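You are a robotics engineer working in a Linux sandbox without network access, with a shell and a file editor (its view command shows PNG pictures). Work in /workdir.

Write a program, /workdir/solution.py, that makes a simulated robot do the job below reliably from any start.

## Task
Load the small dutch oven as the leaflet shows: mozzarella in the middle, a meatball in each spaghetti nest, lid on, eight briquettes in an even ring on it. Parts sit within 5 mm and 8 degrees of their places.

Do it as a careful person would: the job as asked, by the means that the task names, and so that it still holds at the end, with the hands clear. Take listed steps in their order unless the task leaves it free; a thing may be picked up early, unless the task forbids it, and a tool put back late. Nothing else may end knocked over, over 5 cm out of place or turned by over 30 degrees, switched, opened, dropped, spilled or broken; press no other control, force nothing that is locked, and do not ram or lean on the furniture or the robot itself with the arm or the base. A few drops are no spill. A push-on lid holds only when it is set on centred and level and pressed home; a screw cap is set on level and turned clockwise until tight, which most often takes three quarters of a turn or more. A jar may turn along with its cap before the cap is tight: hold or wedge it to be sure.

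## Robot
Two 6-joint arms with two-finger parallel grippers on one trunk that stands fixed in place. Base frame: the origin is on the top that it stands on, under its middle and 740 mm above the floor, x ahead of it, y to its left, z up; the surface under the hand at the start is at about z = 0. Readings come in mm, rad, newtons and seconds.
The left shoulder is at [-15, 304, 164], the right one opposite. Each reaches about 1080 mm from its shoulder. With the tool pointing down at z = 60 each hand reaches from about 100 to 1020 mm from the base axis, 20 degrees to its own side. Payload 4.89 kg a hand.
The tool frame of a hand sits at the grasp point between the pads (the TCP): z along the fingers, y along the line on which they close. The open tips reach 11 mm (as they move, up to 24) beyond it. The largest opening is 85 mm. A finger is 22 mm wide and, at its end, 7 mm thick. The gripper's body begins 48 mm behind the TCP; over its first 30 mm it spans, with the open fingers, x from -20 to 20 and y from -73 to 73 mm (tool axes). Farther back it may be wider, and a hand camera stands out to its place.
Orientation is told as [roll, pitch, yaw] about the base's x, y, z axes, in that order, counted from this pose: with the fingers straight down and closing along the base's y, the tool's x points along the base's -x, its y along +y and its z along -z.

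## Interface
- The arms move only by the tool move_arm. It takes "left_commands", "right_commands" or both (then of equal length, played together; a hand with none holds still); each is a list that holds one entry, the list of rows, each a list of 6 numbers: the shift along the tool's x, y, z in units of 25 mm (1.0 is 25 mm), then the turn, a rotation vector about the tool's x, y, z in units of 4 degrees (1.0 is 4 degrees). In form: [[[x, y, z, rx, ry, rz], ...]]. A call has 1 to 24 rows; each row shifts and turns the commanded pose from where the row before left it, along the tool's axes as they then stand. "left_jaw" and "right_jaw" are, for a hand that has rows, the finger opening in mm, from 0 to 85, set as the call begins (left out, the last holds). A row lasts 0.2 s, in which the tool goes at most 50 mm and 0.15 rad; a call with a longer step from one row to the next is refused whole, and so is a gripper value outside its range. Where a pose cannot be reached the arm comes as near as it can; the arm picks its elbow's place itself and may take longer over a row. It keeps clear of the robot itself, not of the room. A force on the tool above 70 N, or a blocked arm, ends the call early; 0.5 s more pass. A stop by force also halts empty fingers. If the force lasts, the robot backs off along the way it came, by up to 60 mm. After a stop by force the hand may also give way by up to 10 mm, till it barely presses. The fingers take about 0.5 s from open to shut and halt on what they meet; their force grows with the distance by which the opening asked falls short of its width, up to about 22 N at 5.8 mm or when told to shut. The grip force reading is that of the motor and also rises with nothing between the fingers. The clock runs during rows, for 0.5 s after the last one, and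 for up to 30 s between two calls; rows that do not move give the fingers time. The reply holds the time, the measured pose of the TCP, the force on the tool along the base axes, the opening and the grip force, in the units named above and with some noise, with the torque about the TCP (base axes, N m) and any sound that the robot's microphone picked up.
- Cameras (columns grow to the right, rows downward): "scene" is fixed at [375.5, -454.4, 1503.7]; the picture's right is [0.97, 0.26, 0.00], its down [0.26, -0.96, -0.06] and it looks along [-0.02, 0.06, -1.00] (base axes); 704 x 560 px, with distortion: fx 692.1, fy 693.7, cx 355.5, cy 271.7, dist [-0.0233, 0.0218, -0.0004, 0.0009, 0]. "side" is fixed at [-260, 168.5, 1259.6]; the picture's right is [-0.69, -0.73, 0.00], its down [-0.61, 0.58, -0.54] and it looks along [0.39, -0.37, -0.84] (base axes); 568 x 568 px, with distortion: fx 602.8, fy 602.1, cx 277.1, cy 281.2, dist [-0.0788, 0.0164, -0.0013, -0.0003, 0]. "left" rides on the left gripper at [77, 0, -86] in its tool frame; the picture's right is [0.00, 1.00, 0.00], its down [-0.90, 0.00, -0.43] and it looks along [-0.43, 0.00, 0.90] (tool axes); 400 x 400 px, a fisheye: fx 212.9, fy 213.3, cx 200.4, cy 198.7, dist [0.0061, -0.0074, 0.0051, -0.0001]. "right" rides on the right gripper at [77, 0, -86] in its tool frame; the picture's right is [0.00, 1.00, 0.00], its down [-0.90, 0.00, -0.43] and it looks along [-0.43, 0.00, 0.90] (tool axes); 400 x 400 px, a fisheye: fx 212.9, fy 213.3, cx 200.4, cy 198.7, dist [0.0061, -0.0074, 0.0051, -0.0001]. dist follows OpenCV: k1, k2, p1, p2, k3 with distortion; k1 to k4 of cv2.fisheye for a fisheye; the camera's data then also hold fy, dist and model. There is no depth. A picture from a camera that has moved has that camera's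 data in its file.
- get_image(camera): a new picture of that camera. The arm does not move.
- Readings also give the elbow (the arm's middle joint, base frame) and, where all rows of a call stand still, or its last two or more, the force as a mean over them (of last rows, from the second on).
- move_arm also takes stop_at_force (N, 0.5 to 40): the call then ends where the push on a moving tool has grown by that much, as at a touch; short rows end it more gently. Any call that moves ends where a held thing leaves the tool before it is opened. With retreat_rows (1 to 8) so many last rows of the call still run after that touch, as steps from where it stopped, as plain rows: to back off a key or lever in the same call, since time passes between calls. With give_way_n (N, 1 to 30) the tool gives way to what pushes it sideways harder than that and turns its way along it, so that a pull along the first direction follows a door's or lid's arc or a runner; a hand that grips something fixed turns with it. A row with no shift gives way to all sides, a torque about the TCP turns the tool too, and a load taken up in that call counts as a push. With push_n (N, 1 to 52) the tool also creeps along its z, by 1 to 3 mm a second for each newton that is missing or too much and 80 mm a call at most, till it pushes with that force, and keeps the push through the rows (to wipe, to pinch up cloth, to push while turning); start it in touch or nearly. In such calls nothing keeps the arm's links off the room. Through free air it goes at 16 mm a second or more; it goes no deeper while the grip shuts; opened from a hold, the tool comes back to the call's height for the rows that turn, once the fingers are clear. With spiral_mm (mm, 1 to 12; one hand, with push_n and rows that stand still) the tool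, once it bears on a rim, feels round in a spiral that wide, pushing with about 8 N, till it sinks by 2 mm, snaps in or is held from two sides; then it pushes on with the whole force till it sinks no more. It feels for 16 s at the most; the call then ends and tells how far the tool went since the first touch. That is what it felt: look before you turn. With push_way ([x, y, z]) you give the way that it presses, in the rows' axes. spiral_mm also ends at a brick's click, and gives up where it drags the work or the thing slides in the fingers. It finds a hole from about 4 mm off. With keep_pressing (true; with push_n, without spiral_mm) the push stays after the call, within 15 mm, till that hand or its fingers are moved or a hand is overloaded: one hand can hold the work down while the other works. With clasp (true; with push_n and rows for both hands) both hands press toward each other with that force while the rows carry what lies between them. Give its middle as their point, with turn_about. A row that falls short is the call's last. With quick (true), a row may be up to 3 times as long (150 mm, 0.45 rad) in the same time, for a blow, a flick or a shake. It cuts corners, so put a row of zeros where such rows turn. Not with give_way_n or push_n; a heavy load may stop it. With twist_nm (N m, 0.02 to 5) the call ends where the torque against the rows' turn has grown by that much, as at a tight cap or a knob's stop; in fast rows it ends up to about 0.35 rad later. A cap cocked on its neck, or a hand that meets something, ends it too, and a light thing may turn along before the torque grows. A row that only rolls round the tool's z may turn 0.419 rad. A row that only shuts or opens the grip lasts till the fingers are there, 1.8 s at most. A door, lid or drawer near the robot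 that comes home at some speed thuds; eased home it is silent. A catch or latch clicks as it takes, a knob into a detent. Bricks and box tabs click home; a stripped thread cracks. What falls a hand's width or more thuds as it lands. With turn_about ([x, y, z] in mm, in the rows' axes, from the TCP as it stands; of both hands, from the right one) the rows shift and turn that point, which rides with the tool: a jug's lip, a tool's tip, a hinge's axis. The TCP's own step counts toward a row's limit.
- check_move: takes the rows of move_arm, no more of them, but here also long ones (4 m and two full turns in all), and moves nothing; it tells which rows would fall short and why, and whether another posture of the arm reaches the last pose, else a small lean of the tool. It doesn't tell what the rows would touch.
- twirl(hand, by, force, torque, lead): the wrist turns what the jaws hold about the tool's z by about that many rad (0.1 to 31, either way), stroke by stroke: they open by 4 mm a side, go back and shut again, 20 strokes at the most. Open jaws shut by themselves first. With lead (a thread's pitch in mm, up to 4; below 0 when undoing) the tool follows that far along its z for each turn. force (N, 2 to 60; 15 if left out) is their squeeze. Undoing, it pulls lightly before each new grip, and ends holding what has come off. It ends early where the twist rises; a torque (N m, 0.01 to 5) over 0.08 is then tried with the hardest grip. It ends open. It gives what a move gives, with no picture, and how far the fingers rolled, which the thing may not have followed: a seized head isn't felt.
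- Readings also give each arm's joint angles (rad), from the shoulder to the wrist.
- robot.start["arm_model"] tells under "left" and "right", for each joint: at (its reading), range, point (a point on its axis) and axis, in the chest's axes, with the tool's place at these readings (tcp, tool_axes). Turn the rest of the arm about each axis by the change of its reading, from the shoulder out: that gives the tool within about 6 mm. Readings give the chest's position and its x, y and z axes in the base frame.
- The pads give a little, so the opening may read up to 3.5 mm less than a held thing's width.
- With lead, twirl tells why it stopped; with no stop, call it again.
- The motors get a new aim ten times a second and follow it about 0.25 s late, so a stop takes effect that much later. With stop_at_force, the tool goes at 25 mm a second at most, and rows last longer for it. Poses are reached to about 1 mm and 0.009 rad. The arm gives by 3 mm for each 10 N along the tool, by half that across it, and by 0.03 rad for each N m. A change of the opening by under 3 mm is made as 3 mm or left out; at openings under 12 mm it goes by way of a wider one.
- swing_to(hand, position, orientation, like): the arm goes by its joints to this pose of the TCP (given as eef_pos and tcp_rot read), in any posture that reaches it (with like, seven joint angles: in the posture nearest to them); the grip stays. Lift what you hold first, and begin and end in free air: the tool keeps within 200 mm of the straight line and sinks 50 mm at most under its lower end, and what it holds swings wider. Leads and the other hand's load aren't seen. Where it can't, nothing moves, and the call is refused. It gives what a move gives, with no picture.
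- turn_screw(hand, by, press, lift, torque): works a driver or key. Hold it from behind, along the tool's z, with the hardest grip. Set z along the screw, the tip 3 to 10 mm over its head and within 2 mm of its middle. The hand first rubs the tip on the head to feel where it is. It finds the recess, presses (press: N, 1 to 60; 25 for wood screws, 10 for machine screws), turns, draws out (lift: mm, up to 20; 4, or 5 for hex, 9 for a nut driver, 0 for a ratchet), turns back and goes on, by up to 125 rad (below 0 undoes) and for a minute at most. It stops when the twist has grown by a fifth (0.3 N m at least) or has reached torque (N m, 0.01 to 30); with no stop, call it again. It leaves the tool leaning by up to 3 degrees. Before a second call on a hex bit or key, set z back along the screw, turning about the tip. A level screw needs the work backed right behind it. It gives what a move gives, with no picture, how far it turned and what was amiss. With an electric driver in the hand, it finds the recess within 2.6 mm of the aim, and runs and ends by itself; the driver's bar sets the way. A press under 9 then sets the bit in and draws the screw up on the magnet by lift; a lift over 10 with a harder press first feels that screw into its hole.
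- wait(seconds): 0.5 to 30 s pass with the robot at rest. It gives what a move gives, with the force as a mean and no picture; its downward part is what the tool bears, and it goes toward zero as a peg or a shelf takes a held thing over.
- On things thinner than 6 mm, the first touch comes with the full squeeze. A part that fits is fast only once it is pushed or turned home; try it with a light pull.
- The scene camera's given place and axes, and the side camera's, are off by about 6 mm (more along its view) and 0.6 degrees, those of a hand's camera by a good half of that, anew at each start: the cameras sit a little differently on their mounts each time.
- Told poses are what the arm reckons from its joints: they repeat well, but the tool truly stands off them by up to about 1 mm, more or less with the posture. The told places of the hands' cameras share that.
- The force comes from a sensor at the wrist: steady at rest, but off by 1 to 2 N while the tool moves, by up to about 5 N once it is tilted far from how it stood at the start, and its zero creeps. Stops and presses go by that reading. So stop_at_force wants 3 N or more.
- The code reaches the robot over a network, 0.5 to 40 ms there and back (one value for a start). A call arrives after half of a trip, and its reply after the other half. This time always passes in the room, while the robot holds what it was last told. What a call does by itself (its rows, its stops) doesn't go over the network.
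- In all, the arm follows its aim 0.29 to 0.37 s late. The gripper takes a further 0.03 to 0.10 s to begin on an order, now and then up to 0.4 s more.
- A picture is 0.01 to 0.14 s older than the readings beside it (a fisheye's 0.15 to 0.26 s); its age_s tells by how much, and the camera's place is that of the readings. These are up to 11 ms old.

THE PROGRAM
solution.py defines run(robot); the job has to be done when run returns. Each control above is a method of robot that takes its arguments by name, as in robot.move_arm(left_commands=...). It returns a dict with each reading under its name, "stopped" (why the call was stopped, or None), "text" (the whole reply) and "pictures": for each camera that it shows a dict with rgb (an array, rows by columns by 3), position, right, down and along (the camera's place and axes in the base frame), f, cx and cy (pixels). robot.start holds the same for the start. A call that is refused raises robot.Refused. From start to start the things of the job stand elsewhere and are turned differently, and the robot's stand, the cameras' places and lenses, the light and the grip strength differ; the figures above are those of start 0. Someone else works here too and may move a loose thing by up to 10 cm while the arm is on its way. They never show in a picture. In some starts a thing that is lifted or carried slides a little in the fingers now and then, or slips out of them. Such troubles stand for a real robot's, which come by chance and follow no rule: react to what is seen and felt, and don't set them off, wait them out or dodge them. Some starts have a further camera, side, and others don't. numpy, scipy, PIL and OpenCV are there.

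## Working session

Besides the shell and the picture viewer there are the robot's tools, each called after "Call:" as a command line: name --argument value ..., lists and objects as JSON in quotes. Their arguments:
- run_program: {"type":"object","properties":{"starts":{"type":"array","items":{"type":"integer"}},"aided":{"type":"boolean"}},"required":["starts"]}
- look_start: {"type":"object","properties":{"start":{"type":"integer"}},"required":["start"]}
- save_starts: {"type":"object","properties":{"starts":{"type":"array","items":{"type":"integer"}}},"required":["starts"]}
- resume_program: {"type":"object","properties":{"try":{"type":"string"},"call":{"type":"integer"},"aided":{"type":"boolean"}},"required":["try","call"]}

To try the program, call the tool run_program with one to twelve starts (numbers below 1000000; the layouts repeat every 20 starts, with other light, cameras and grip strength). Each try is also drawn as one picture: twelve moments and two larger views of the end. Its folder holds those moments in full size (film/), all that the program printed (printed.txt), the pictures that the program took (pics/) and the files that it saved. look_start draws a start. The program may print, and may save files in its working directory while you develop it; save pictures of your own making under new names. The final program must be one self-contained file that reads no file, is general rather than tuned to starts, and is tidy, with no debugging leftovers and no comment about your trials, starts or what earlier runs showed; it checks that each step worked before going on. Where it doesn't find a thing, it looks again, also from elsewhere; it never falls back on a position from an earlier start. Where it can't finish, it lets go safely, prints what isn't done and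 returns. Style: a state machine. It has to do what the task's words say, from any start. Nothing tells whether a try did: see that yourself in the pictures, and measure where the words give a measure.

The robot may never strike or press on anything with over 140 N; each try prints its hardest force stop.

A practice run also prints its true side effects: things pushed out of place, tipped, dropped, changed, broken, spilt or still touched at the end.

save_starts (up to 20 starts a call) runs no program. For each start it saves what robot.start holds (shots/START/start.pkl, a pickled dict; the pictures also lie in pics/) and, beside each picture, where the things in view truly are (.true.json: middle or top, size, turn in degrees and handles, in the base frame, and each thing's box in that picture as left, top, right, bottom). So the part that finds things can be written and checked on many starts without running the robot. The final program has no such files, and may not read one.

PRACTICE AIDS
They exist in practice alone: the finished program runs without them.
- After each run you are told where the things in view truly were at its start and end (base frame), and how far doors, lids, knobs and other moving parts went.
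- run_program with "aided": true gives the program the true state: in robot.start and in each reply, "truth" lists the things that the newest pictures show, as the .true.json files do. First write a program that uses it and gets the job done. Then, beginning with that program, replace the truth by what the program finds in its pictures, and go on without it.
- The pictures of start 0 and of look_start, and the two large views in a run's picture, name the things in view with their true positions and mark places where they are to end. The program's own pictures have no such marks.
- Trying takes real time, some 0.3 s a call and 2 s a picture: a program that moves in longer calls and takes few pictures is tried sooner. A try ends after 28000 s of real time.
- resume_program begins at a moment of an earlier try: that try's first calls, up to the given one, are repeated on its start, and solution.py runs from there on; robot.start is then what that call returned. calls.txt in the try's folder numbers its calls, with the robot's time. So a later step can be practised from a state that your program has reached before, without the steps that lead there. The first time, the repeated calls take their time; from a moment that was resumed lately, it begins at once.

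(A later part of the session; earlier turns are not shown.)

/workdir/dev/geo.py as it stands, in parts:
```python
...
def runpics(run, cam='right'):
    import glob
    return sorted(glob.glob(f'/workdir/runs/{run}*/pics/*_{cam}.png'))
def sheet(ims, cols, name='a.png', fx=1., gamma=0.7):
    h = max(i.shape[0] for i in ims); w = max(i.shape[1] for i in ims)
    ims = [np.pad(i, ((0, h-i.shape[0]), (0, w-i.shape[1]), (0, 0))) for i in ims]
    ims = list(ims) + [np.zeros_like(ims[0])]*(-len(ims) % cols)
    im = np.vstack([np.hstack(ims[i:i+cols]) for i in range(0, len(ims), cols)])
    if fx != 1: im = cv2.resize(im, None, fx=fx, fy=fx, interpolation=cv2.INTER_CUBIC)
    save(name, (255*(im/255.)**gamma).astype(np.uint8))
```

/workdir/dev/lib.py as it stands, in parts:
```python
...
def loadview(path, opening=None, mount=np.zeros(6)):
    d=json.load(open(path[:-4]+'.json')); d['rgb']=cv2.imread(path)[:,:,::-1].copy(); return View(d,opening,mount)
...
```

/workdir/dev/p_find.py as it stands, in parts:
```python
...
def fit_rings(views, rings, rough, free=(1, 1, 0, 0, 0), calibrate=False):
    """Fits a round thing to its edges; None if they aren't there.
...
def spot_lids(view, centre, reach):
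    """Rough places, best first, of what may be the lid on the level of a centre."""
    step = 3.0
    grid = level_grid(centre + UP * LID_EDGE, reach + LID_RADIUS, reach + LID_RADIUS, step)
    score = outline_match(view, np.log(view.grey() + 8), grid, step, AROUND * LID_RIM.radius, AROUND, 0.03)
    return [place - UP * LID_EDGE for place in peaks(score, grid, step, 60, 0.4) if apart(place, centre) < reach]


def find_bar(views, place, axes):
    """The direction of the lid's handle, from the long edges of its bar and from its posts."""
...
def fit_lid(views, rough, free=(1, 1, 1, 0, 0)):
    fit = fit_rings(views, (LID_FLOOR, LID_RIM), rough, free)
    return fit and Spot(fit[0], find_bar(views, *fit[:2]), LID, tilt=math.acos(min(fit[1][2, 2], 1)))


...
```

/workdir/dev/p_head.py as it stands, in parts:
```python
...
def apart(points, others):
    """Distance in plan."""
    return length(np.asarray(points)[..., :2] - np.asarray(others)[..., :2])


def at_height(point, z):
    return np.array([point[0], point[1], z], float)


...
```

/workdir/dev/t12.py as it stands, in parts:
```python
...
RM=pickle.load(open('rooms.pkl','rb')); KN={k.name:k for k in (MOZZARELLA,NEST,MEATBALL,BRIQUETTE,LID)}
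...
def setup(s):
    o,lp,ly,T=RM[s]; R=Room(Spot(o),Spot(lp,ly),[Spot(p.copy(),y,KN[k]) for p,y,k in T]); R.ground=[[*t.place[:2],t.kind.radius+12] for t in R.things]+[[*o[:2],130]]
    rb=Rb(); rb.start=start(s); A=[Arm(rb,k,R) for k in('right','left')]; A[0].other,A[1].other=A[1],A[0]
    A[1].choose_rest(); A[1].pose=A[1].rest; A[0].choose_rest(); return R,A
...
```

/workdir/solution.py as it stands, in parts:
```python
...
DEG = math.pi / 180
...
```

```bash
cd /workdir/dev && cat p_move.py lib.py t12.py t15.py
```

```text
# ---------------------------------------------------------------- moving an arm

class Snag(Exception):
    """A step didn't go as it should."""


LEANS = np.array([0, 7, -7, 14, -14, 21, -21, 28, -28, 35, 42, 49]) * DEG
WAY_UP = (0, 25, 60, 110)
HOVER = 35.0             # a hand stops this far above a place, to look and then to feel its way down
SIGHT_ANGLE = 13 * DEG   # between the tool's z and the line of sight to what is looked at


class Arm:
    """One arm: weighs poses, finds ways between them, moves and takes pictures."""

    def __init__(self, robot, side, room):
        self.robot, self.side, self.room = robot, side, room
        start = robot.start
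        shoulder = np.array(start["arm_model"][side]["point"][0]) @ np.array(start["chest axes"])
        self.chain = Chain(shoulder + start["chest position"])
        self.other = None    # the other arm
        self.mount = None    # the camera's correction, once it is measured
        self.load = np.zeros((0, 4))
        self.read(start)
        self.rest = self.pose

    def read(self, reply):
        self.axes = Rotation.from_euler("xyz", reply[self.side + "_tcp_rot"]).as_matrix() @ TOOL_DOWN
        self.pose = np.r_[reply[self.side + "_eef_pos"], math.atan2(-self.axes[0, 1], self.axes[1, 1]),
                          math.atan2(self.axes[2, 0], -self.axes[2, 2])]
        self.opening = float(np.clip(reply[self.side + "_gripper_width"], 0, 85))
        self.squeeze = reply[self.side + "_grasp_force"]
        self.force = np.array(reply[self.side + "_contact_force"])

    # ------------------------------------------------------------ planning

    def gaps(self, poses, tool, other_pose, taken=None):
        """For each pose the arm's ease, its links' and its hand's gap to the room, and the hand's balls."""
        links, hand, ease = self.chain.posture(poses, tool)
        other = np.concatenate(self.other.chain.posture(other_pose[None], hand_balls(85)[:10])[:2], 1)
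        between = gap_between(np.concatenate([links, hand[:, :10]], 1), other) - 20
        gap = np.minimum(self.room.gap(hand, taken), self.room.unknown_gap(hand))
        return np.minimum(ease, between), self.room.gap(links[:, 3:]) - 6, gap, hand

    def swivel_range(self):
        """The swivels that the shoulder's drum, which sticks out sideways, can get to past the oven."""
        swivels = np.arange(-160, 161) * DEG
        drum = self.chain.shoulder + DRUM_OFFSET * heading(swivels + self.chain.sign * math.pi / 2)
        free = self.room.gap(np.c_[drum, np.full(len(drum), DRUM_RADIUS)][:, None]) > 6
        stretches, _ = ndimage.label(free)
        own = stretches == stretches[np.argmin(abs(swivels - self.chain.to_polar(self.pose)[0]) + 9 * ~free)]
        return swivels[own].min(), swivels[own].max()

    def cost(self, poses, opening, taken=None, heights=(0,)):
        """How awkward each pose is, and the way up from it; infinite if it can't be had."""
        flat = poses.reshape(-1, 5)
        swivel, (least, most) = self.chain.to_polar(flat)[:, 0], self.swivel_range()
        cost = np.where((swivel < least) | (swivel > most), np.inf, 0.0)
        for height in heights:
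            open_ = np.isfinite(cost)
            if open_.any():
                ease, links, gap, hand = self.gaps(raised(flat[open_], height), hand_balls(opening),
                                                   self.other.rest, taken)
                tight = np.exp(-np.maximum([ease / 20, links / 12, gap / 3], 0)).T @ [2, 3, 3]
                worse = np.where(np.min([ease, links, gap - 0.5], 0) < 0, np.inf, tight + self.room.overhang(hand) / 120)
                cost[open_] = np.maximum(cost[open_], worse)
        return cost.reshape(poses.shape[:-1])

    def travel(self, poses):
        """A small cost for the turn of the wrist that it takes to get to each pose."""
        return abs(self.chain.to_polar(poses)[..., 3] - self.chain.to_polar(self.pose)[3]) / 8

    def steps(self, begin, end, stride):
        """Poses, a row apart, on the way between two that is straight in polar terms."""
        begin, end = self.chain.to_polar(begin), self.chain.to_polar(end)
        change = np.diff(self.chain.from_polar(np.linspace(begin, end, 21)), axis=0) * 20
        rows = max(length(change[:, :3]).max() / stride, length(change[:, 3:]).max() / 0.125,
                   abs(end[0] - begin[0]) / 0.09)
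        pace = np.r_[0.5, np.ones(max(math.ceil(rows) - 1, 0)), 0.5]
        return self.chain.from_polar(begin + (end - begin) * (np.cumsum(pace) / pace.sum())[:, None])

    def routes(self, goal, taken):
        """Ways to a pose that clear the room: straight up, across and straight down, lowest first."""
        tool = np.concatenate([hand_balls(self.opening), self.load])
        stride = 30 if len(self.load) else 42
        levels = sorted({max(level, min(self.pose[2], goal[2])) for level in (0, 90, 130, 170, 210, 260, 330, 420)})
        for first in (None, [0, 1, 1, 1, 1], [1, 0, 1, 0, 0], [0, 1, 1, 0, 1], [1, 0, 0, 1, 0], [0, 0, 1, 1, 1], "tuck"):
            for level in levels:
                begin, end = (raised(pose, max(level - pose[2], 0)) for pose in (self.pose, goal))
                ends = self.chain.to_polar(np.array([begin, end]))
                if first == "tuck":
                    vias = [[polar[0], 380, level + 80, polar[3], 0] for polar in ends]
                else:
                    vias = [np.where(first, ends[1], ends[0])] if first else []
                corners = [self.pose, begin, *(self.chain.from_polar(np.array(via)) for via in vias), end, goal]
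                legs = [(self.steps(corners[n], corners[n + 1], stride), 0.5 if n in (0, len(corners) - 2) else 14)
                        for n in range(len(corners) - 1) if length(corners[n + 1] - corners[n]) > 1e-6]
                path = np.concatenate([self.pose[None]] + [poses for poses, _ in legs])
                margin = np.concatenate([[0.5]] + [np.full(len(poses), least) for poses, least in legs])
                ease, links, gap, _ = self.gaps(path, tool, self.other.pose, taken)
                slack = np.array([ease, links, gap - margin])
                if np.all(slack >= np.minimum(np.maximum.accumulate(slack, 1), 0) - 1):
                    yield path[1:]

    # ------------------------------------------------------------ moving

    def rows(self, poses):
        """Rows for move_arm that lead through poses from the measured one."""
        places, axes = np.vstack([self.pose[:3], poses[:, :3]]), np.concatenate([self.axes[None], tool_axes(poses)])
        shifts = np.einsum("nij,ni->nj", axes[:-1], np.diff(places, axis=0))
        turns = Rotation.from_matrix(np.einsum("nij,nik->njk", axes[:-1], axes[1:])).as_rotvec()
        return np.c_[shifts / 25, turns / (4 * DEG)].tolist()

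    def send(self, rows, **options):
        """Plays rows. True if they ended at a touch that was asked for."""
        for first in range(0, len(rows), 24):
            reply = self.robot.move_arm(**{self.side + "_commands": [rows[first:first + 24]]}, **options)
            self.read(reply)
            if reply["stopped"] and "as was asked" in reply["stopped"]:
                return True
            if reply["stopped"] or "out of reach" in reply["text"]:
                raise Snag(reply["stopped"] or "the arm fell short of a pose")
        return False

    def reachable(self, path):
        sparse = path[np.unique(np.linspace(0, len(path) - 1, 24).round().astype(int))]
        try:
            return "short" not in self.robot.check_move(**{self.side + "_commands": [self.rows(sparse)]})["text"]
        except self.robot.Refused:
            return True

    def go(self, poses, costs, hover=0.0, taken=None):
        """Goes to, or hovers over, the best of the poses to which there is a way; gives its index."""
        poses, costs = poses.reshape(-1, 5), (costs + self.travel(poses)).ravel()
        for index in np.argsort(costs)[:min(8, np.isfinite(costs).sum())]:
            for _, path in zip(range(2), self.routes(raised(poses[index], hover), taken)):
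                if self.reachable(np.vstack([path, poses[index]])):
                    self.send(self.rows(np.vstack([path, path[-1], path[-1]])))
                    return index
        raise Snag("there is no free way for the " + self.side + " arm")

    def slide(self, pose, stride, touch=None):
        """Goes straight to a near pose. True if it ended early at a touch of that many newtons."""
        change = np.r_[pose[:3] - self.pose[:3], wrap(pose[3:] - self.pose[3:])]
        count = max(math.ceil(length(change[:3]) / stride), math.ceil(length(change[3:]) / 0.03), 1)
        poses = self.pose + change * np.minimum(np.arange(1, count + 2) / count, 1)[:, None]
        return self.send(self.rows(poses), **({"stop_at_force": touch} if touch else {}))

    def jaws(self, opening):
        self.send([[0.0] * 6] * 4, **{self.side + "_jaw": float(opening)})

    def park(self):
        if length(self.pose[:3] - self.rest[:3]) > 15:
            self.go(self.rest, np.zeros(()))

    def choose_rest(self):
        """A high pose, swung as far to the arm's own side as the oven lets it."""
        least, most = self.swivel_range()
        swivel = np.clip(-60 * DEG * self.chain.sign, least + 8 * DEG, most - 8 * DEG)
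        self.rest = self.chain.from_polar(np.array([swivel, 340, 510, 0, 0]))

    # ------------------------------------------------------------ looking

    def view(self):
        picture = self.robot.get_image(camera=self.side)["pictures"][self.side]
        return View(picture, self.opening, np.zeros(6) if self.mount is None else self.mount)

    def look_at(self, point, distance, liking=lambda poses: 0):
        """A picture of a point, from as nearly above it as can be; liking adds a cost to poses."""
        poses = np.zeros((len(ANY_TURN), 7, 5))
        poses[..., 3], poses[..., 4] = np.array(ANY_TURN)[:, None], SIGHT_ANGLE + np.array([0, -13, 12, -26, 24, 36, 48]) * DEG
        sight = np.array([-math.sin(SIGHT_ANGLE), 0, math.cos(SIGHT_ANGLE)])
        poses[..., :3] = point - tool_axes(poses) @ (CAMERA_IN_TOOL + distance * sight)
        self.go(poses, self.cost(poses, self.opening) + ((poses[..., 4] - SIGHT_ANGLE) / (14 * DEG)) ** 2 + liking(poses))
        return self.view()

    def best_grip(self, thing, goal):
        """The best grip for a thing: the cost of its poses, with the best way to put it on the goal."""
        options = []
        for rank, grip in enumerate(thing.kind.grips):
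            takes, puts = (grip_poses(spot, grip, grip.turns, LEANS) for spot in (thing, goal))
            cost = self.cost(takes, grip.opened, thing, WAY_UP) + (LEANS / (25 * DEG)) ** 2 + rank
            useful = np.isfinite(cost).any(0)
            cost[:, useful] += self.cost(puts[:, useful], grip.released, thing, WAY_UP).min(0)
            options.append((cost, takes, grip))
        return min(options, key=lambda option: option[0].min())


import os, sys, json, pickle, glob
for _p in ('p_head','p_view','p_kit','p_find','p_arm','p_room','p_move','p_job'):
    _f='/workdir/dev/'+_p+'.py'
    if os.path.exists(_f): exec(compile(open(_f).read(),_f,'exec'))
from geo import start, truth, save, sheet, runpics
def loadview(path, opening=None, mount=np.zeros(6)):
    d=json.load(open(path[:-4]+'.json')); d['rgb']=cv2.imread(path)[:,:,::-1].copy(); return View(d,opening,mount)
def startviews(s):
    st=start(s); return {k:View(p, 85 if k in('left','right') else None) for k,p in st['pictures'].items()}
def top(v,c,hx,hy,step): 
    im,seen=v.sample(v.rgb,level_grid(np.array(c,float),hx,hy,step)); return im.clip(0,255).astype(np.uint8)[::-1,::-1].copy()
from lib import *
import time
np.set_printoptions(precision=0,suppress=True,linewidth=200)
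RM=pickle.load(open('rooms.pkl','rb')); KN={k.name:k for k in (MOZZARELLA,NEST,MEATBALL,BRIQUETTE,LID)}
class Rb: pass
def setup(s):
    o,lp,ly,T=RM[s]; R=Room(Spot(o),Spot(lp,ly),[Spot(p.copy(),y,KN[k]) for p,y,k in T]); R.ground=[[*t.place[:2],t.kind.radius+12] for t in R.things]+[[*o[:2],130]]
    rb=Rb(); rb.start=start(s); A=[Arm(rb,k,R) for k in('right','left')]; A[0].other,A[1].other=A[1],A[0]
    A[1].choose_rest(); A[1].pose=A[1].rest; A[0].choose_rest(); return R,A
def desc(A,t,g):
    out=[]
    for a in A:
        c,P,grip=a.best_grip(t,g); i=np.unravel_index(c.argmin(),c.shape)
        out.append('%s%.1f/%d%s'%(a.side[0],c.min(),P[i][4]/DEG+.5*np.sign(P[i][4]),'b' if grip.width==50 else '') if np.isfinite(c.min()) else '-')
    return ','.join(out)
if __name__=='__main__':
  for s in map(int,sys.argv[1:]):
    t0=time.time(); R,A=setup(s); o=R.oven.place; line=[]
    by=lambda k:[t for t in R.things if t.kind is k and apart(t.place,o)>110]
    def do(t,g):
        line.append(t.kind.name[:2]+':'+desc(A,t,g)); t.place=g.place; t.yaw=g.yaw
    do(by(MOZZARELLA)[0],Spot(o+UP*SAUCE_Z,0,MOZZARELLA))
    for k in range(3): do(by(NEST)[0],Spot(o+UP*SAUCE_Z+heading(np.array(k*120*DEG))*NEST_RING,0,NEST))
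    for k in range(3): do(by(MEATBALL)[0],Spot(o+UP*(SAUCE_Z+NEST_FLOOR)+heading(np.array(k*120*DEG))*NEST_RING,0,MEATBALL,SAUCE_Z+27))
    do(by(LID)[0],Spot(o+UP*LID_SEAT,np.pi/2,LID))
    for k in range(8): do(by(BRIQUETTE)[0],Spot(o+UP*(LID_SEAT+LID_FACE)+heading(np.array(k*45*DEG))*BRIQUETTE_RING,k*45*DEG,BRIQUETTE,LID_SEAT+LID_FACE+7))
    print(s,[round(a.chain.to_polar(a.rest)[0]/DEG) for a in A],' '.join(line),round(time.time()-t0,1),flush=True)
from t12 import *
np.set_printoptions(precision=2,suppress=True,linewidth=200)
M=np.load('M13.npy'); V=[loadview(f,85,M) for f in runpics('005')]; R,A=setup(13)
for i in (7,11,12,13,14,15,16,17,18,19,20):
    v=V[i]; t0=time.time(); out=[]
    for kind in (*FOOD,BRIQUETTE):
        T=[t for t in R.things if t.kind is kind]; rough=spot_parts(v,kind,at_height(v.place,4),350 if i==7 else 200)
        for r in rough:
            f=fit_part([v],r)
            if f:
                t=min(T,key=lambda t:apart(t.place,f.place)); out.append('%s%s%s q%.2f g%.1f'%(kind.name[:2],(f.place-t.place)[:2].round(1),round(wrap(f.yaw-t.yaw,np.pi/2)/DEG) if kind.period else '',*fit_part.dbg))
        out.append('(%d)'%len(rough))
    print(i,' '.join(out),round(time.time()-t0,1))
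for i in (7,8,22,23,24,25,26):
    L=spot_lids(V[i],at_height(V[i].place,0),400); f=[fit_lid([V[i]],l) for l in L]; print(i,L,[(x.place,round(x.yaw/DEG,1)) for x in f if x],find_bar.dbg)
```

View /workdir/start0/pics/000_scene.png

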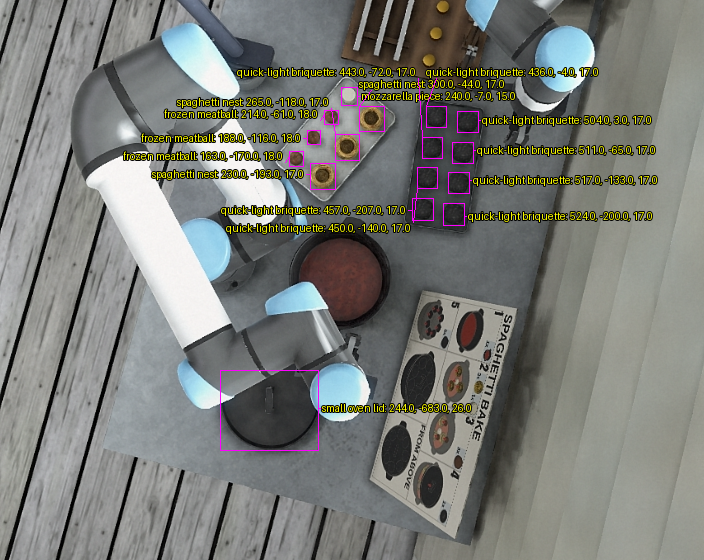

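View /workdir/start0/pics/000_right.png

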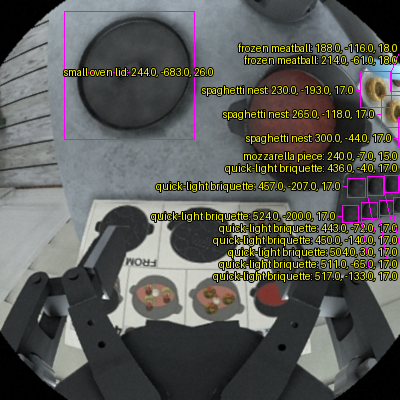

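```bash
cd /workdir/dev && cat geo.py | head -80; cat t11.py; cat x4.py; ls /workdir/runs; python -c "
from t12 import *
for s in range(20):
    o,lp,ly,T=RM[s]; print(s,o[:2],lp[:2],round(ly/DEG),'|',' '.join('%s%s'%(k[:2],p[:2].round().astype(int).tolist()) for p,y,k in T if k in('lid','mozzarella')), 'br',np.mean([p[:2] for p,y,k in T if k=='briquette'],0), 'me',np.mean([p[:2] for p,y,k in T if k=='meatball'],0),'ne',np.mean([p[:2] for p,y,k in T if k=='nest'],0),len(T))
"
```

```text
import json, pickle, numpy as np, cv2
from scipy.spatial.transform import Rotation as Rot
R0 = np.diag([-1., 1., -1.])
def rpy2R(rpy): return Rot.from_euler('xyz', rpy).as_matrix() @ R0
class Cam:
    def __init__(s, d, rgb=None):
        s.p = np.array(d['position'], float)
        R = np.array([d['right'], d['down'], d['along']], float).T
        u, _, vt = np.linalg.svd(R); s.R = u @ vt
        s.f = np.array([d['f'], d.get('fy', d['f'])]); s.c = np.array([d['cx'], d['cy']])
        s.k = np.array(d.get('dist', [0]*5), float); s.fish = d.get('model') == 'fisheye'
        s.rgb = d.get('rgb', rgb); s.d = d
    def proj(s, P):
        P = np.asarray(P, float); q = (P - s.p) @ s.R
        if s.fish:
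            r = np.hypot(q[..., 0], q[..., 1]) + 1e-9; t = np.arctan2(r, q[..., 2]); t2 = t*t
            td = t*(1 + t2*(s.k[0] + t2*(s.k[1] + t2*(s.k[2] + t2*s.k[3]))))
            xy = q[..., :2]*(td/r)[..., None]
        else:
            x = q[..., 0]/q[..., 2]; y = q[..., 1]/q[..., 2]; r2 = x*x+y*y
            k1, k2, p1, p2, k3 = s.k; g = 1 + r2*(k1 + r2*(k2 + r2*k3))
            xy = np.stack([x*g + 2*p1*x*y + p2*(r2+2*x*x), y*g + p1*(r2+2*y*y) + 2*p2*x*y], -1)
        return xy*s.f + s.c
    def ray(s, uv):
        xy = (np.asarray(uv, float) - s.c)/s.f
        if s.fish:
            td = np.linalg.norm(xy, axis=-1) + 1e-12; t = td.copy()
            for _ in range(8):
                t2 = t*t; t = td/(1 + t2*(s.k[0] + t2*(s.k[1] + t2*(s.k[2] + t2*s.k[3]))))
            q = np.concatenate([xy*(np.sin(t)/td)[..., None], np.cos(t)[..., None]], -1)
        else:
            x, y = xy[..., 0].copy(), xy[..., 1].copy(); k1, k2, p1, p2, k3 = s.k
            for _ in range(8):
                r2 = x*x+y*y; g = 1 + r2*(k1 + r2*(k2 + r2*k3))
                x, y = (xy[..., 0] - 2*p1*x*y - p2*(r2+2*x*x))/g, (xy[..., 1] - p1*(r2+2*y*y) - 2*p2*x*y)/g
            q = np.stack([x, y, np.ones_like(x)], -1); q /= np.linalg.norm(q, axis=-1, keepdims=True)
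        return q @ s.R.T
    def onz(s, uv, z):
        d = s.ray(uv); return s.p + d*((z - s.p[2])/d[..., 2])[..., None]
def loadpic(path):
    return Cam(json.load(open(path[:-4] + '.json')), cv2.imread(path)[:, :, ::-1].copy())
def start(s): return pickle.load(open(f'/workdir/shots/{s}/start.pkl', 'rb'))
def truth(s):
    import glob
    T = {}
    for f in glob.glob(f'/workdir/shots/{s}/pics/*.true.json'):
        for t in json.load(open(f))['things']: T[(t['name'], tuple(t['centre']))] = t
    return list(T.values())
def tri(obs):
    A = np.zeros((3, 3)); b = np.zeros(3)
    for c, uv in obs:
        d = c.ray(np.array(uv, float)); M = np.eye(3) - np.outer(d, d); A += M; b += M @ c.p
    return np.linalg.solve(A, b)
def topview(c, x0, x1, y0, y1, z, res):
    X, Y = np.meshgrid(np.arange(x1, x0, -res), np.arange(y1, y0, -res), indexing='ij')
    uv = c.proj(np.stack([X, Y, np.full_like(X, z, dtype=float)], -1)).astype(np.float32)
    return cv2.remap(c.rgb, uv[..., 0], uv[..., 1], cv2.INTER_CUBIC)
def save(name, im): cv2.imwrite('/workdir/pics/' + name, np.ascontiguousarray(im[:, :, ::-1]) if im.ndim == 3 else im)
def runpics(run, cam='right'):
    import glob
    return sorted(glob.glob(f'/workdir/runs/{run}*/pics/*_{cam}.png'))
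def sheet(ims, cols, name='a.png', fx=1., gamma=0.7):
    h = max(i.shape[0] for i in ims); w = max(i.shape[1] for i in ims)
    ims = [np.pad(i, ((0, h-i.shape[0]), (0, w-i.shape[1]), (0, 0))) for i in ims]
    ims = list(ims) + [np.zeros_like(ims[0])]*(-len(ims) % cols)
    im = np.vstack([np.hstack(ims[i:i+cols]) for i in range(0, len(ims), cols)])
    if fx != 1: im = cv2.resize(im, None, fx=fx, fy=fx, interpolation=cv2.INTER_CUBIC)
    save(name, (255*(im/255.)**gamma).astype(np.uint8))
from lib import *
import time
np.set_printoptions(precision=0,suppress=True,linewidth=200)
OY={0:-400,1:-250,2:-500,3:-400,4:-100,5:0,6:-500,7:-300,8:-500,9:-250,10:0,11:-350,12:-500,13:-100,14:-500,15:0,16:-200,17:-500,18:-100,19:-100}
KINDS={'mozz':MOZZARELLA,'nest':NEST,'meat':MEATBALL,'briq':BRIQUETTE,'lid':LID}
def room_of(s):
    o=np.array([274 if s==9 else 324,OY[s],0.]); R=Room(Spot(o),find_leaflet([startviews(s)['right']],o))
    for t in truth(s):
        k=[v for n,v in KINDS.items() if n in t['name']][0]; R.things.append(Spot(np.array([*t['centre'][:2],t['foot_top_z'][0]],float),t['yaw']*DEG,k))
    R.ground=[[*t.place[:2],t.kind.radius+12] for t in R.things]+[[*o[:2],130]]
    return R
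if __name__=='__main__': pickle.dump({s:[(R.oven.place,R.leaflet.place,R.leaflet.yaw,[(t.place,t.yaw,t.kind.name) for t in R.things]) for R in [room_of(s)]][0] for s in range(20)},open('rooms.pkl','wb'))

def tip(w): return 24.3 - 57.15 * (1 - math.sqrt(1 - ((w / 2 - 5.7) / 57.15) ** 2))
def run(robot):
    a = Mover(robot, 'right'); b = Mover(robot, 'left'); T = robot.start['truth']
    b.sweep(330, 680, 400, 60, quiet=True)
    pot = np.array([324., -100.]); log = []
    def pic(tag, name=None):
        r = robot.get_image(camera='right'); log.append((tag, r['truth']))
        if name: print('  ', tag, [(t['centre'], t['yaw'], t['tilt'], t['size']) for t in r['truth'] if name in t['name'] and length(np.array(t['centre'][:2]) - a.p[:2]) < 50])
    def look(c, h, yaw, lean=0):
        P = np.array([0, 0, 0, yaw * DEG, lean * DEG]); t = np.r_[c, h] - tool_axes(P) @ [77, 0, -86]
        a.sweep(*t, yaw, lean, still=2, quiet=True); pic('look')
    def move(t, yaw, w, ask, tipz, to, yaw2, zplace, opening, release):
        n = t['name']; x, y, _ = t['centre']; z = tipz + tip(w); print(n)
        a.sweep(x, y, 200, yaw, jaw=opening, quiet=True); a.line(x, y, z + 40, quiet=True); a.line(x, y, z, step=15, quiet=True)
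        for k in ask: a.grip(k)
        a.line(x, y, z + 30, step=10, still=3); pic('held', n)
        a.line(x, y, 200, quiet=True); a.sweep(*to, 200, yaw2, quiet=True); z2 = z - t['foot_top_z'][0] + zplace
        a.line(*to, z2 + 5, still=2, quiet=True); pic('above', n); a.line(*to, z2 - 5, step=0.6, still=0, stop_at_force=3); print('   touch', round(a.mp[2] - z2, 1)); pic('down', n)
        a.grip(release); a.line(*to, z2 + 30, step=10, quiet=True); pic('released', n); a.line(*to, 200, quiet=True)
    by = lambda n: [t for t in T if n in t['name']]
    move(by('mozz')[0], 20, 36, [38, 35], 9, pot, 0, 33.4, 50, 44)
    slots = [(pot + 52.3 * heading(np.array(k * DEG))[:2], k) for k in (0, 120, 240)]
    for t, (c, k), ask in zip(by('nest'), slots, ([56, 53], [55, 51], [48])):
        move(t, 80, 54, ask, 10, c, wrap(k, 180), 33.4, 66, 61)
    look(pot, 260, 0, 0)
    for t, (c, k), ask in zip(by('meat'), slots, ([27], [25], [0])):
        move(t, 80, 29, ask, 13, c, wrap(k, 180), 44, 42, 36)
    look(pot, 260, 0, 0); look(pot, 220, 0, 20)
    t = by('lid')[0]; x, y, _ = t['centre']; yaw = wrap(t['yaw'], 180); print('lid')
    a.sweep(x, y, 200, yaw, jaw=40, quiet=True); a.line(x, y, 50, step=20); a.grip(0, 5); a.line(x, y, 80, step=6, still=4); pic('held', 'lid')
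    a.line(x, y, 200, step=20, still=3); pic('held', 'lid'); a.sweep(*pot, 200, 90, step=20); a.line(*pot, 160, step=15, still=3); pic('above', 'lid')
    a.line(*pot, 135, step=1, still=0, stop_at_force=6); pic('down', 'lid'); a.grip(40); a.line(*pot, 220); pic('released', 'lid')
    look(pot, 300, 0, 0); look(pot, 280, 0, 25)
    zl = [t for t in log[-1][1] if 'lid' in t['name']][0]['foot_top_z'][0]
    for k, t in enumerate(by('briq')):
        ang = k * 45; c = pot + 71.3 * heading(np.array(ang * DEG))[:2]
        move(t, wrap(t['yaw'], 90), 41, [36], 13, c, wrap(ang + 90 - 1, 180) + 1, zl + 14, 54, 45)
        if k in (0, 3, 7): look(pot, 300, 0, 10)
    look(pot, 260, 0, 15); look(pot, 260, 90, 0); look(pot + [-50, 0], 240, 0, 0)
    import pickle; pickle.dump(log, open('log.pkl', 'wb'))
002_start9
003_start0
004_start13
005_start13
006_start0
006_start9
007_start0
008_start13
009_start13
010_start13
0 [ 324. -400.] [ 488. -590.] -1 | li[244, -683] mo[240, -7] br [ 480. -102.] me [ 188. -116.] ne [ 265. -118.] 16
1 [ 324. -250.] [ 494. -480.] 5 | li[321, -518] mo[195, 145] br [495.  50.] me [200.  25.] ne [269.  58.] 16
2 [ 324. -500.] [ 488. -644.] -4 | li[259, -828] mo[225, -105] br [ 460. -211.] me [ 192. -221.] ne [ 268. -211.] 16
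3 [ 324. -400.] [ 474. -514.] 6 | li[257, -683] mo[177, -33] br [ 440. -104.] me [ 197. -152.] ne [ 261. -110.] 16
4 [ 324. -100.] [ 500. -274.] -3 | li[316, -404] mo[138, 273] br [469. 218.] me [187. 163.] ne [238. 219.] 16
5 [324.   0.] [460. -84.] 1 | li[268, -320] mo[220, 406] br [468. 314.] me [192. 289.] ne [267. 302.] 16
6 [ 324. -500.] [ 470. -586.] 7 | li[236, -814] mo[167, -115] br [ 452. -187.] me [ 200. -231.] ne [ 259. -183.] 16
7 [ 324. -300.] [ 498. -404.] 1 | li[261, -602] mo[202, 62] br [496.   0.] me [233. -54.] ne [293.  -7.] 16
8 [ 324. -500.] [ 474. -612.] 2 | li[219, -809] mo[231, -93] br [ 532. -220.] me [ 227. -213.] ne [ 298. -186.] 16
9 [ 274. -250.] [ 454. -370.] -1 | li[286, -589] mo[113, 114] br [390.  36.] me [148.  -1.] ne [206.  48.] 16
10 [324.   0.] [ 504. -176.] 2 | li[337, -319] mo[233, 396] br [455. 308.] me [210. 279.] ne [284. 294.] 16
11 [ 324. -350.] [ 500. -534.] 0 | li[226, -663] mo[182, 16] br [491. -50.] me [ 193. -104.] ne [260. -68.] 16
12 [ 324. -500.] [ 508. -660.] 0 | li[203, -803] mo[168, -136] br [ 443. -192.] me [ 169. -255.] ne [ 239. -224.] 16
13 [ 324. -100.] [ 510. -220.] -1 | li[347, -392] mo[175, 284] br [482. 204.] me [154. 166.] ne [228. 183.] 16
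14 [ 324. -500.] [ 446. -624.] 3 | li[236, -800] mo[144, -148] br [ 490. -206.] me [ 203. -252.] ne [ 249. -191.] 16
15 [324.   0.] [ 464. -148.] 2 | li[259, -297] mo[206, 410] br [478. 299.] me [180. 293.] ne [255. 308.] 16
16 [ 324. -200.] [ 488. -354.] 2 | li[290, -481] mo[159, 192] br [459. 103.] me [152.  72.] ne [224.  98.] 16
17 [ 324. -500.] [ 508. -596.] 2 | li[183, -797] mo[153, -133] br [ 482. -200.] me [ 159. -253.] ne [ 228. -220.] 16
18 [ 324. -100.] [ 500. -220.] -3 | li[306, -376] mo[235, 273] br [486. 204.] me [221. 153.] ne [294. 175.] 16
19 [ 324. -100.] [ 518. -214.] 1 | li[348, -413] mo[185, 286] br [451. 186.] me [202. 167.] ne [267. 207.] 16
```

```bash
cd /workdir/dev && cat > t16.py <<'EOF'
from t12 import *
np.set_printoptions(precision=2,suppress=True,linewidth=200)
M=np.load('M13.npy'); V=[loadview(f,85,M) for f in runpics('005')]; R,A=setup(13)
print(M, R.lid().place, R.lid().yaw/DEG)
for i,v in enumerate(V):
    L=spot_lids(v,at_height(v.place,0),400)
    out=[]
    for l in L:
        f=fit_lid([v],l); out.append((l[:2], None if not f else (f.place-R.lid().place, round(f.yaw/DEG,1), round(find_bar.dbg,1)), len(fit_rings.dbg), np.sum(abs(fit_rings.dbg)<1)))
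    print(i,v.place.round(),out)
sheet([v.rgb.astype(np.uint8) for v in V],7,fx=0.6)
EOF
python t16.py
```

```text
[-1.58 -0.38  1.81  0.    0.   -0.  ] [ 347. -392.    0.] 14.999999999999998
0 [ 473. -109.  400.] [(array([ 350.43, -384.98]), (array([-1.32,  1.49,  1.2 ]), np.float64(14.5), np.float64(5.0)), 83, np.int64(69)), (array([314.43, -99.98]), None, 38, np.int64(29)), (array([ 740.43, -348.98]), None, 65, np.int64(20))]
1 [ 323. -102.  328.] [(array([ 343.63, -381.38]), (array([-1.78,  0.39, -0.96]), np.float64(16.0), np.float64(32.1)), 126, np.int64(91)), (array([ 583.63, -243.38]), None, 59, np.int64(23))]
2 [ 320. -101.  298.] [(array([ 344.13, -380.13]), (array([-1.47,  1.56, -1.1 ]), np.float64(14.5), np.float64(26.8)), 135, np.int64(100)), (array([ 620.13, -182.13]), None, 44, np.int64(16))]
3 [321. -99. 298.] [(array([ 593.96, -246.35]), None, 72, np.int64(26))]
4 [ 263. -102.  258.] [(array([ 340.74, -377.68]), (array([-1.47,  1.38, -1.55]), np.float64(17.5), np.float64(13.1)), 60, np.int64(56))]
5 [ 322. -102.  298.] [(array([ 342.64, -377.68]), (array([-2.3 , -1.87, -2.3 ]), np.float64(14.0), np.float64(20.4)), 73, np.int64(57))]
6 [ 323. -100.  298.] [(array([ 344.28, -378.77]), (array([-1.36,  0.43,  0.78]), np.float64(15.0), np.float64(23.8)), 83, np.int64(78)), (array([ 623.28, -189.77]), None, 39, np.int64(11))]
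7 [322. -98. 418.] [(array([ 336.79, -380.2 ]), None, 45, np.int64(41))]
8 [ 323. -250.  298.] [(array([ 344.39, -384.86]), (array([-0.8 , -0.19, -0.24]), np.float64(73.5), np.float64(40.3)), 49, np.int64(49)), (array([323.39, -90.86]), (array([-23.65, 310.23, -10.29]), np.float64(61.0), np.float64(8.6)), 86, np.int64(57)), (array([ 590.39, -153.86]), None, 61, np.int64(21))]
9 [320.  50. 298.] [(array([ 322.82, -109.02]), (array([-23.54, 271.52, -12.46]), np.float64(96.5), np.float64(8.0)), 82, np.int64(57))]
10 [ 172. -101.  297.] [(array([ 334.42, -383.19]), (array([  2.13, -11.21,  -9.7 ]), np.float64(15.0), np.float64(16.9)), 73, np.int64(53)), (array([331.42, -98.19]), (array([ -4.89, 291.83, -11.54]), np.float64(112.0), np.float64(7.2)), 82, np.int64(66))]
11 [226. 181. 347.] []
12 [226. 180. 217.] []
13 [196. 221. 158.] []
14 [197. 140. 158.] []
15 [228. 123. 247.] [(array([480.08, 159.23]), None, 38, np.int64(11)), (array([492.08, 228.23]), None, 45, np.int64(21))]
16 [480. 202. 347.] [(array([ 312.34, -119.09]), None, 66, np.int64(30))]
17 [480. 203. 217.] []
18 [451. 242. 157.] []
19 [451. 162. 157.] []
20 [482. 145. 247.] []
21 [ 322. -101.  327.] [(array([ 343.34, -382.79]), (array([-1.3 , -0.16, -0.99]), np.float64(15.5), np.float64(27.1)), 126, np.int64(92)), (array([ 580.34, -250.79]), None, 52, np.int64(22))]
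22 [ 345. -393.  297.] [(array([ 345.14, -393.19]), (array([-1.76, -0.13,  0.01]), np.float64(15.0), np.float64(49.4)), 238, np.int64(220)), (array([321.14, -78.19]), None, 40, np.int64(16))]
23 [ 346. -393.  197.] [(array([ 345.84, -393.29]), (array([-1.42,  0.12,  0.06]), np.float64(14.5), np.float64(61.4)), 204, np.int64(196))]
24 [ 286. -393.  197.] [(array([ 346.24, -392.99]), (array([-0.76,  0.04, -0.83]), np.float64(15.0), np.float64(104.7)), 230, np.int64(182))]
25 [ 344. -313.  198.] [(array([ 347.22, -390.53]), (array([-1.66,  0.14,  0.04]), np.float64(15.0), np.float64(31.9)), 177, np.int64(152))]
26 [ 348. -471.  197.] [(array([ 344.98, -392.76]), (array([-1.7 ,  0.15, -0.01]), np.float64(15.0), np.float64(41.6)), 179, np.int64(153))]
```

View /workdir/pics/a.png

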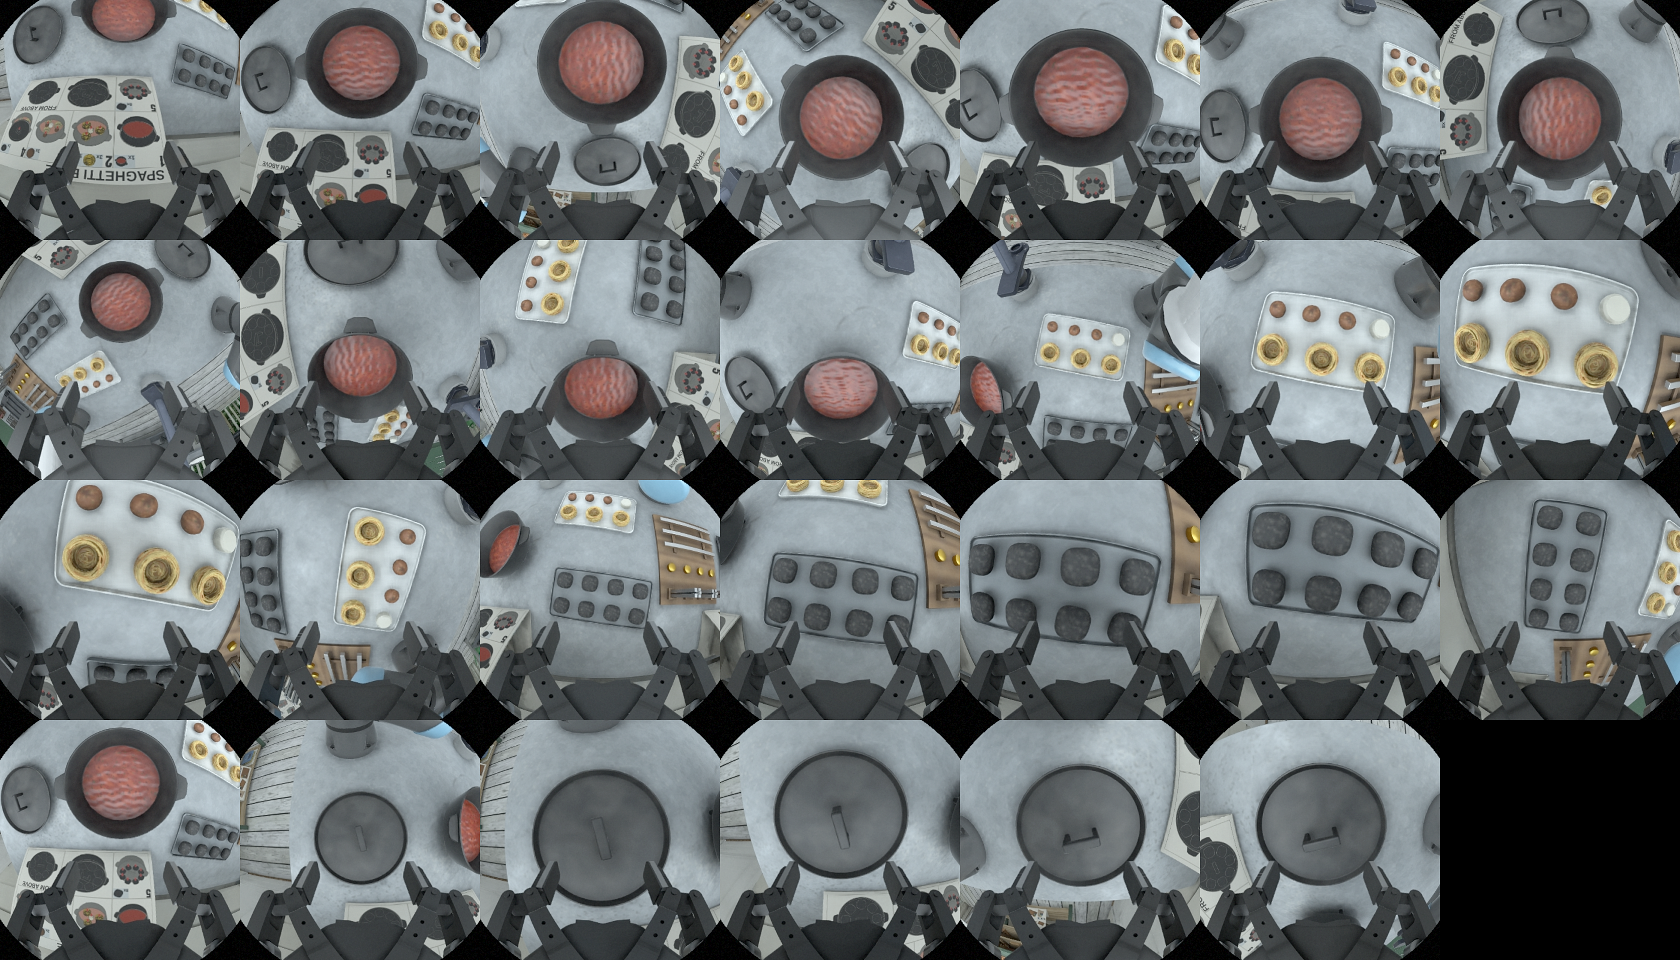

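```bash
cd /workdir/dev && cat > t17.py <<'EOF'
from lib import *
np.set_printoptions(precision=1,suppress=True,linewidth=200)
F=runpics('010')[1:]; log=pickle.load(open(glob.glob('/workdir/runs/010*/log.pkl')[0],'rb'))
M=np.load('M13.npy')
print(len(F),len(log))
ims=[]
for i in (55,72,73,74,75,26,27):
    if i>=len(F): continue
    v=loadview(F[i],45,M); ims.append(v.rgb.astype(np.uint8)); print(i,log[i][0],v.place,[(t['name'][:12],t['centre'],t['tilt']) for t in log[i][1] if apart(np.array(t['centre']),[324,-100])<130])
sheet(ims,4,fx=1.0)
EOF
python t17.py
```

```text
76 76
55 look [ 325.1 -102.6  294.2] [('small oven l', [322.0, -97.0, 131.0], 0), ('spaghetti ne', [322.0, -72.0, 46.0], 0), ('frozen meatb', [320.0, -72.0, 58.0], 0), ('spaghetti ne', [309.0, -163.0, 46.0], 0), ('frozen meatb', [311.0, -164.0, 58.0], 0), ('quick-light ', [399.0, -104.0, 130.0], 0), ('quick-light ', [378.0, -47.0, 130.0], 0), ('quick-light ', [332.0, -37.0, 130.0], 0), ('quick-light ', [274.0, -49.0, 130.0], 0)]
72 look [ 322.8 -100.4  297.3] [('small oven l', [322.0, -104.0, 131.0], 12), ('spaghetti ne', [322.0, -72.0, 46.0], 0), ('frozen meatb', [320.0, -72.0, 58.0], 0), ('spaghetti ne', [309.0, -163.0, 46.0], 0), ('frozen meatb', [311.0, -164.0, 58.0], 0), ('quick-light ', [400.0, -113.0, 115.0], 12), ('quick-light ', [393.0, -69.0, 122.0], 12), ('quick-light ', [349.0, -65.0, 130.0], 12), ('quick-light ', [300.0, -95.0, 141.0], 123), ('quick-light ', [270.0, -124.0, 135.0], 12), ('quick-light ', [283.0, -168.0, 126.0], 12), ('quick-light ', [339.0, -181.0, 115.0], 12), ('quick-light ', [379.0, -154.0, 112.0], 12)]
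73 look [ 323.5 -101.3  258.3] [('small oven l', [322.0, -104.0, 131.0], 13), ('spaghetti ne', [322.0, -72.0, 46.0], 0), ('frozen meatb', [320.0, -72.0, 58.0], 0), ('spaghetti ne', [309.0, -163.0, 46.0], 0), ('frozen meatb', [311.0, -164.0, 58.0], 0), ('quick-light ', [399.0, -115.0, 115.0], 13), ('quick-light ', [394.0, -72.0, 123.0], 19), ('quick-light ', [349.0, -65.0, 130.0], 13), ('quick-light ', [300.0, -96.0, 141.0], 123), ('quick-light ', [270.0, -124.0, 135.0], 13), ('quick-light ', [283.0, -168.0, 126.0], 13), ('quick-light ', [339.0, -181.0, 115.0], 13), ('quick-light ', [380.0, -156.0, 112.0], 15)]
74 look [324.4 -99.2 257.5] [('small oven l', [320.0, -102.0, 131.0], 7), ('spaghetti ne', [322.0, -72.0, 46.0], 0), ('frozen meatb', [320.0, -72.0, 58.0], 0), ('spaghetti ne', [309.0, -163.0, 46.0], 0), ('frozen meatb', [311.0, -164.0, 58.0], 0), ('quick-light ', [399.0, -114.0, 121.0], 7), ('quick-light ', [389.0, -72.0, 125.0], 7), ('quick-light ', [288.0, -29.0, 139.0], 6), ('quick-light ', [298.0, -94.0, 140.0], 119), ('quick-light ', [268.0, -122.0, 133.0], 7), ('quick-light ', [282.0, -167.0, 128.0], 7), ('quick-light ', [339.0, -180.0, 121.0], 7), ('quick-light ', [381.0, -156.0, 119.0], 7)]
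75 look [ 274.2 -101.4  238.4] [('small oven l', [322.0, -104.0, 130.0], 12), ('spaghetti ne', [322.0, -72.0, 46.0], 0), ('frozen meatb', [320.0, -72.0, 58.0], 0), ('spaghetti ne', [309.0, -163.0, 46.0], 0), ('frozen meatb', [311.0, -164.0, 58.0], 0), ('quick-light ', [400.0, -115.0, 116.0], 12), ('quick-light ', [391.0, -73.0, 123.0], 12), ('quick-light ', [300.0, -36.0, 144.0], 14), ('quick-light ', [301.0, -96.0, 141.0], 122), ('quick-light ', [273.0, -126.0, 134.0], 12), ('quick-light ', [289.0, -172.0, 127.0], 15), ('quick-light ', [341.0, -181.0, 116.0], 12), ('quick-light ', [382.0, -156.0, 113.0], 12)]
26 above [ 260.7 -212.7  166. ] [('spaghetti ne', [298.0, -53.0, 46.0], 0), ('frozen meatb', [297.0, -53.0, 58.0], 0), ('spaghetti ne', [297.0, -145.0, 46.0], 0), ('frozen meatb', [299.0, -145.0, 63.0], 0)]
27 down [ 260.8 -212.7  166. ] [('spaghetti ne', [298.0, -53.0, 46.0], 0), ('frozen meatb', [297.0, -53.0, 58.0], 0), ('spaghetti ne', [297.0, -145.0, 46.0], 0), ('frozen meatb', [299.0, -145.0, 63.0], 0)]
```

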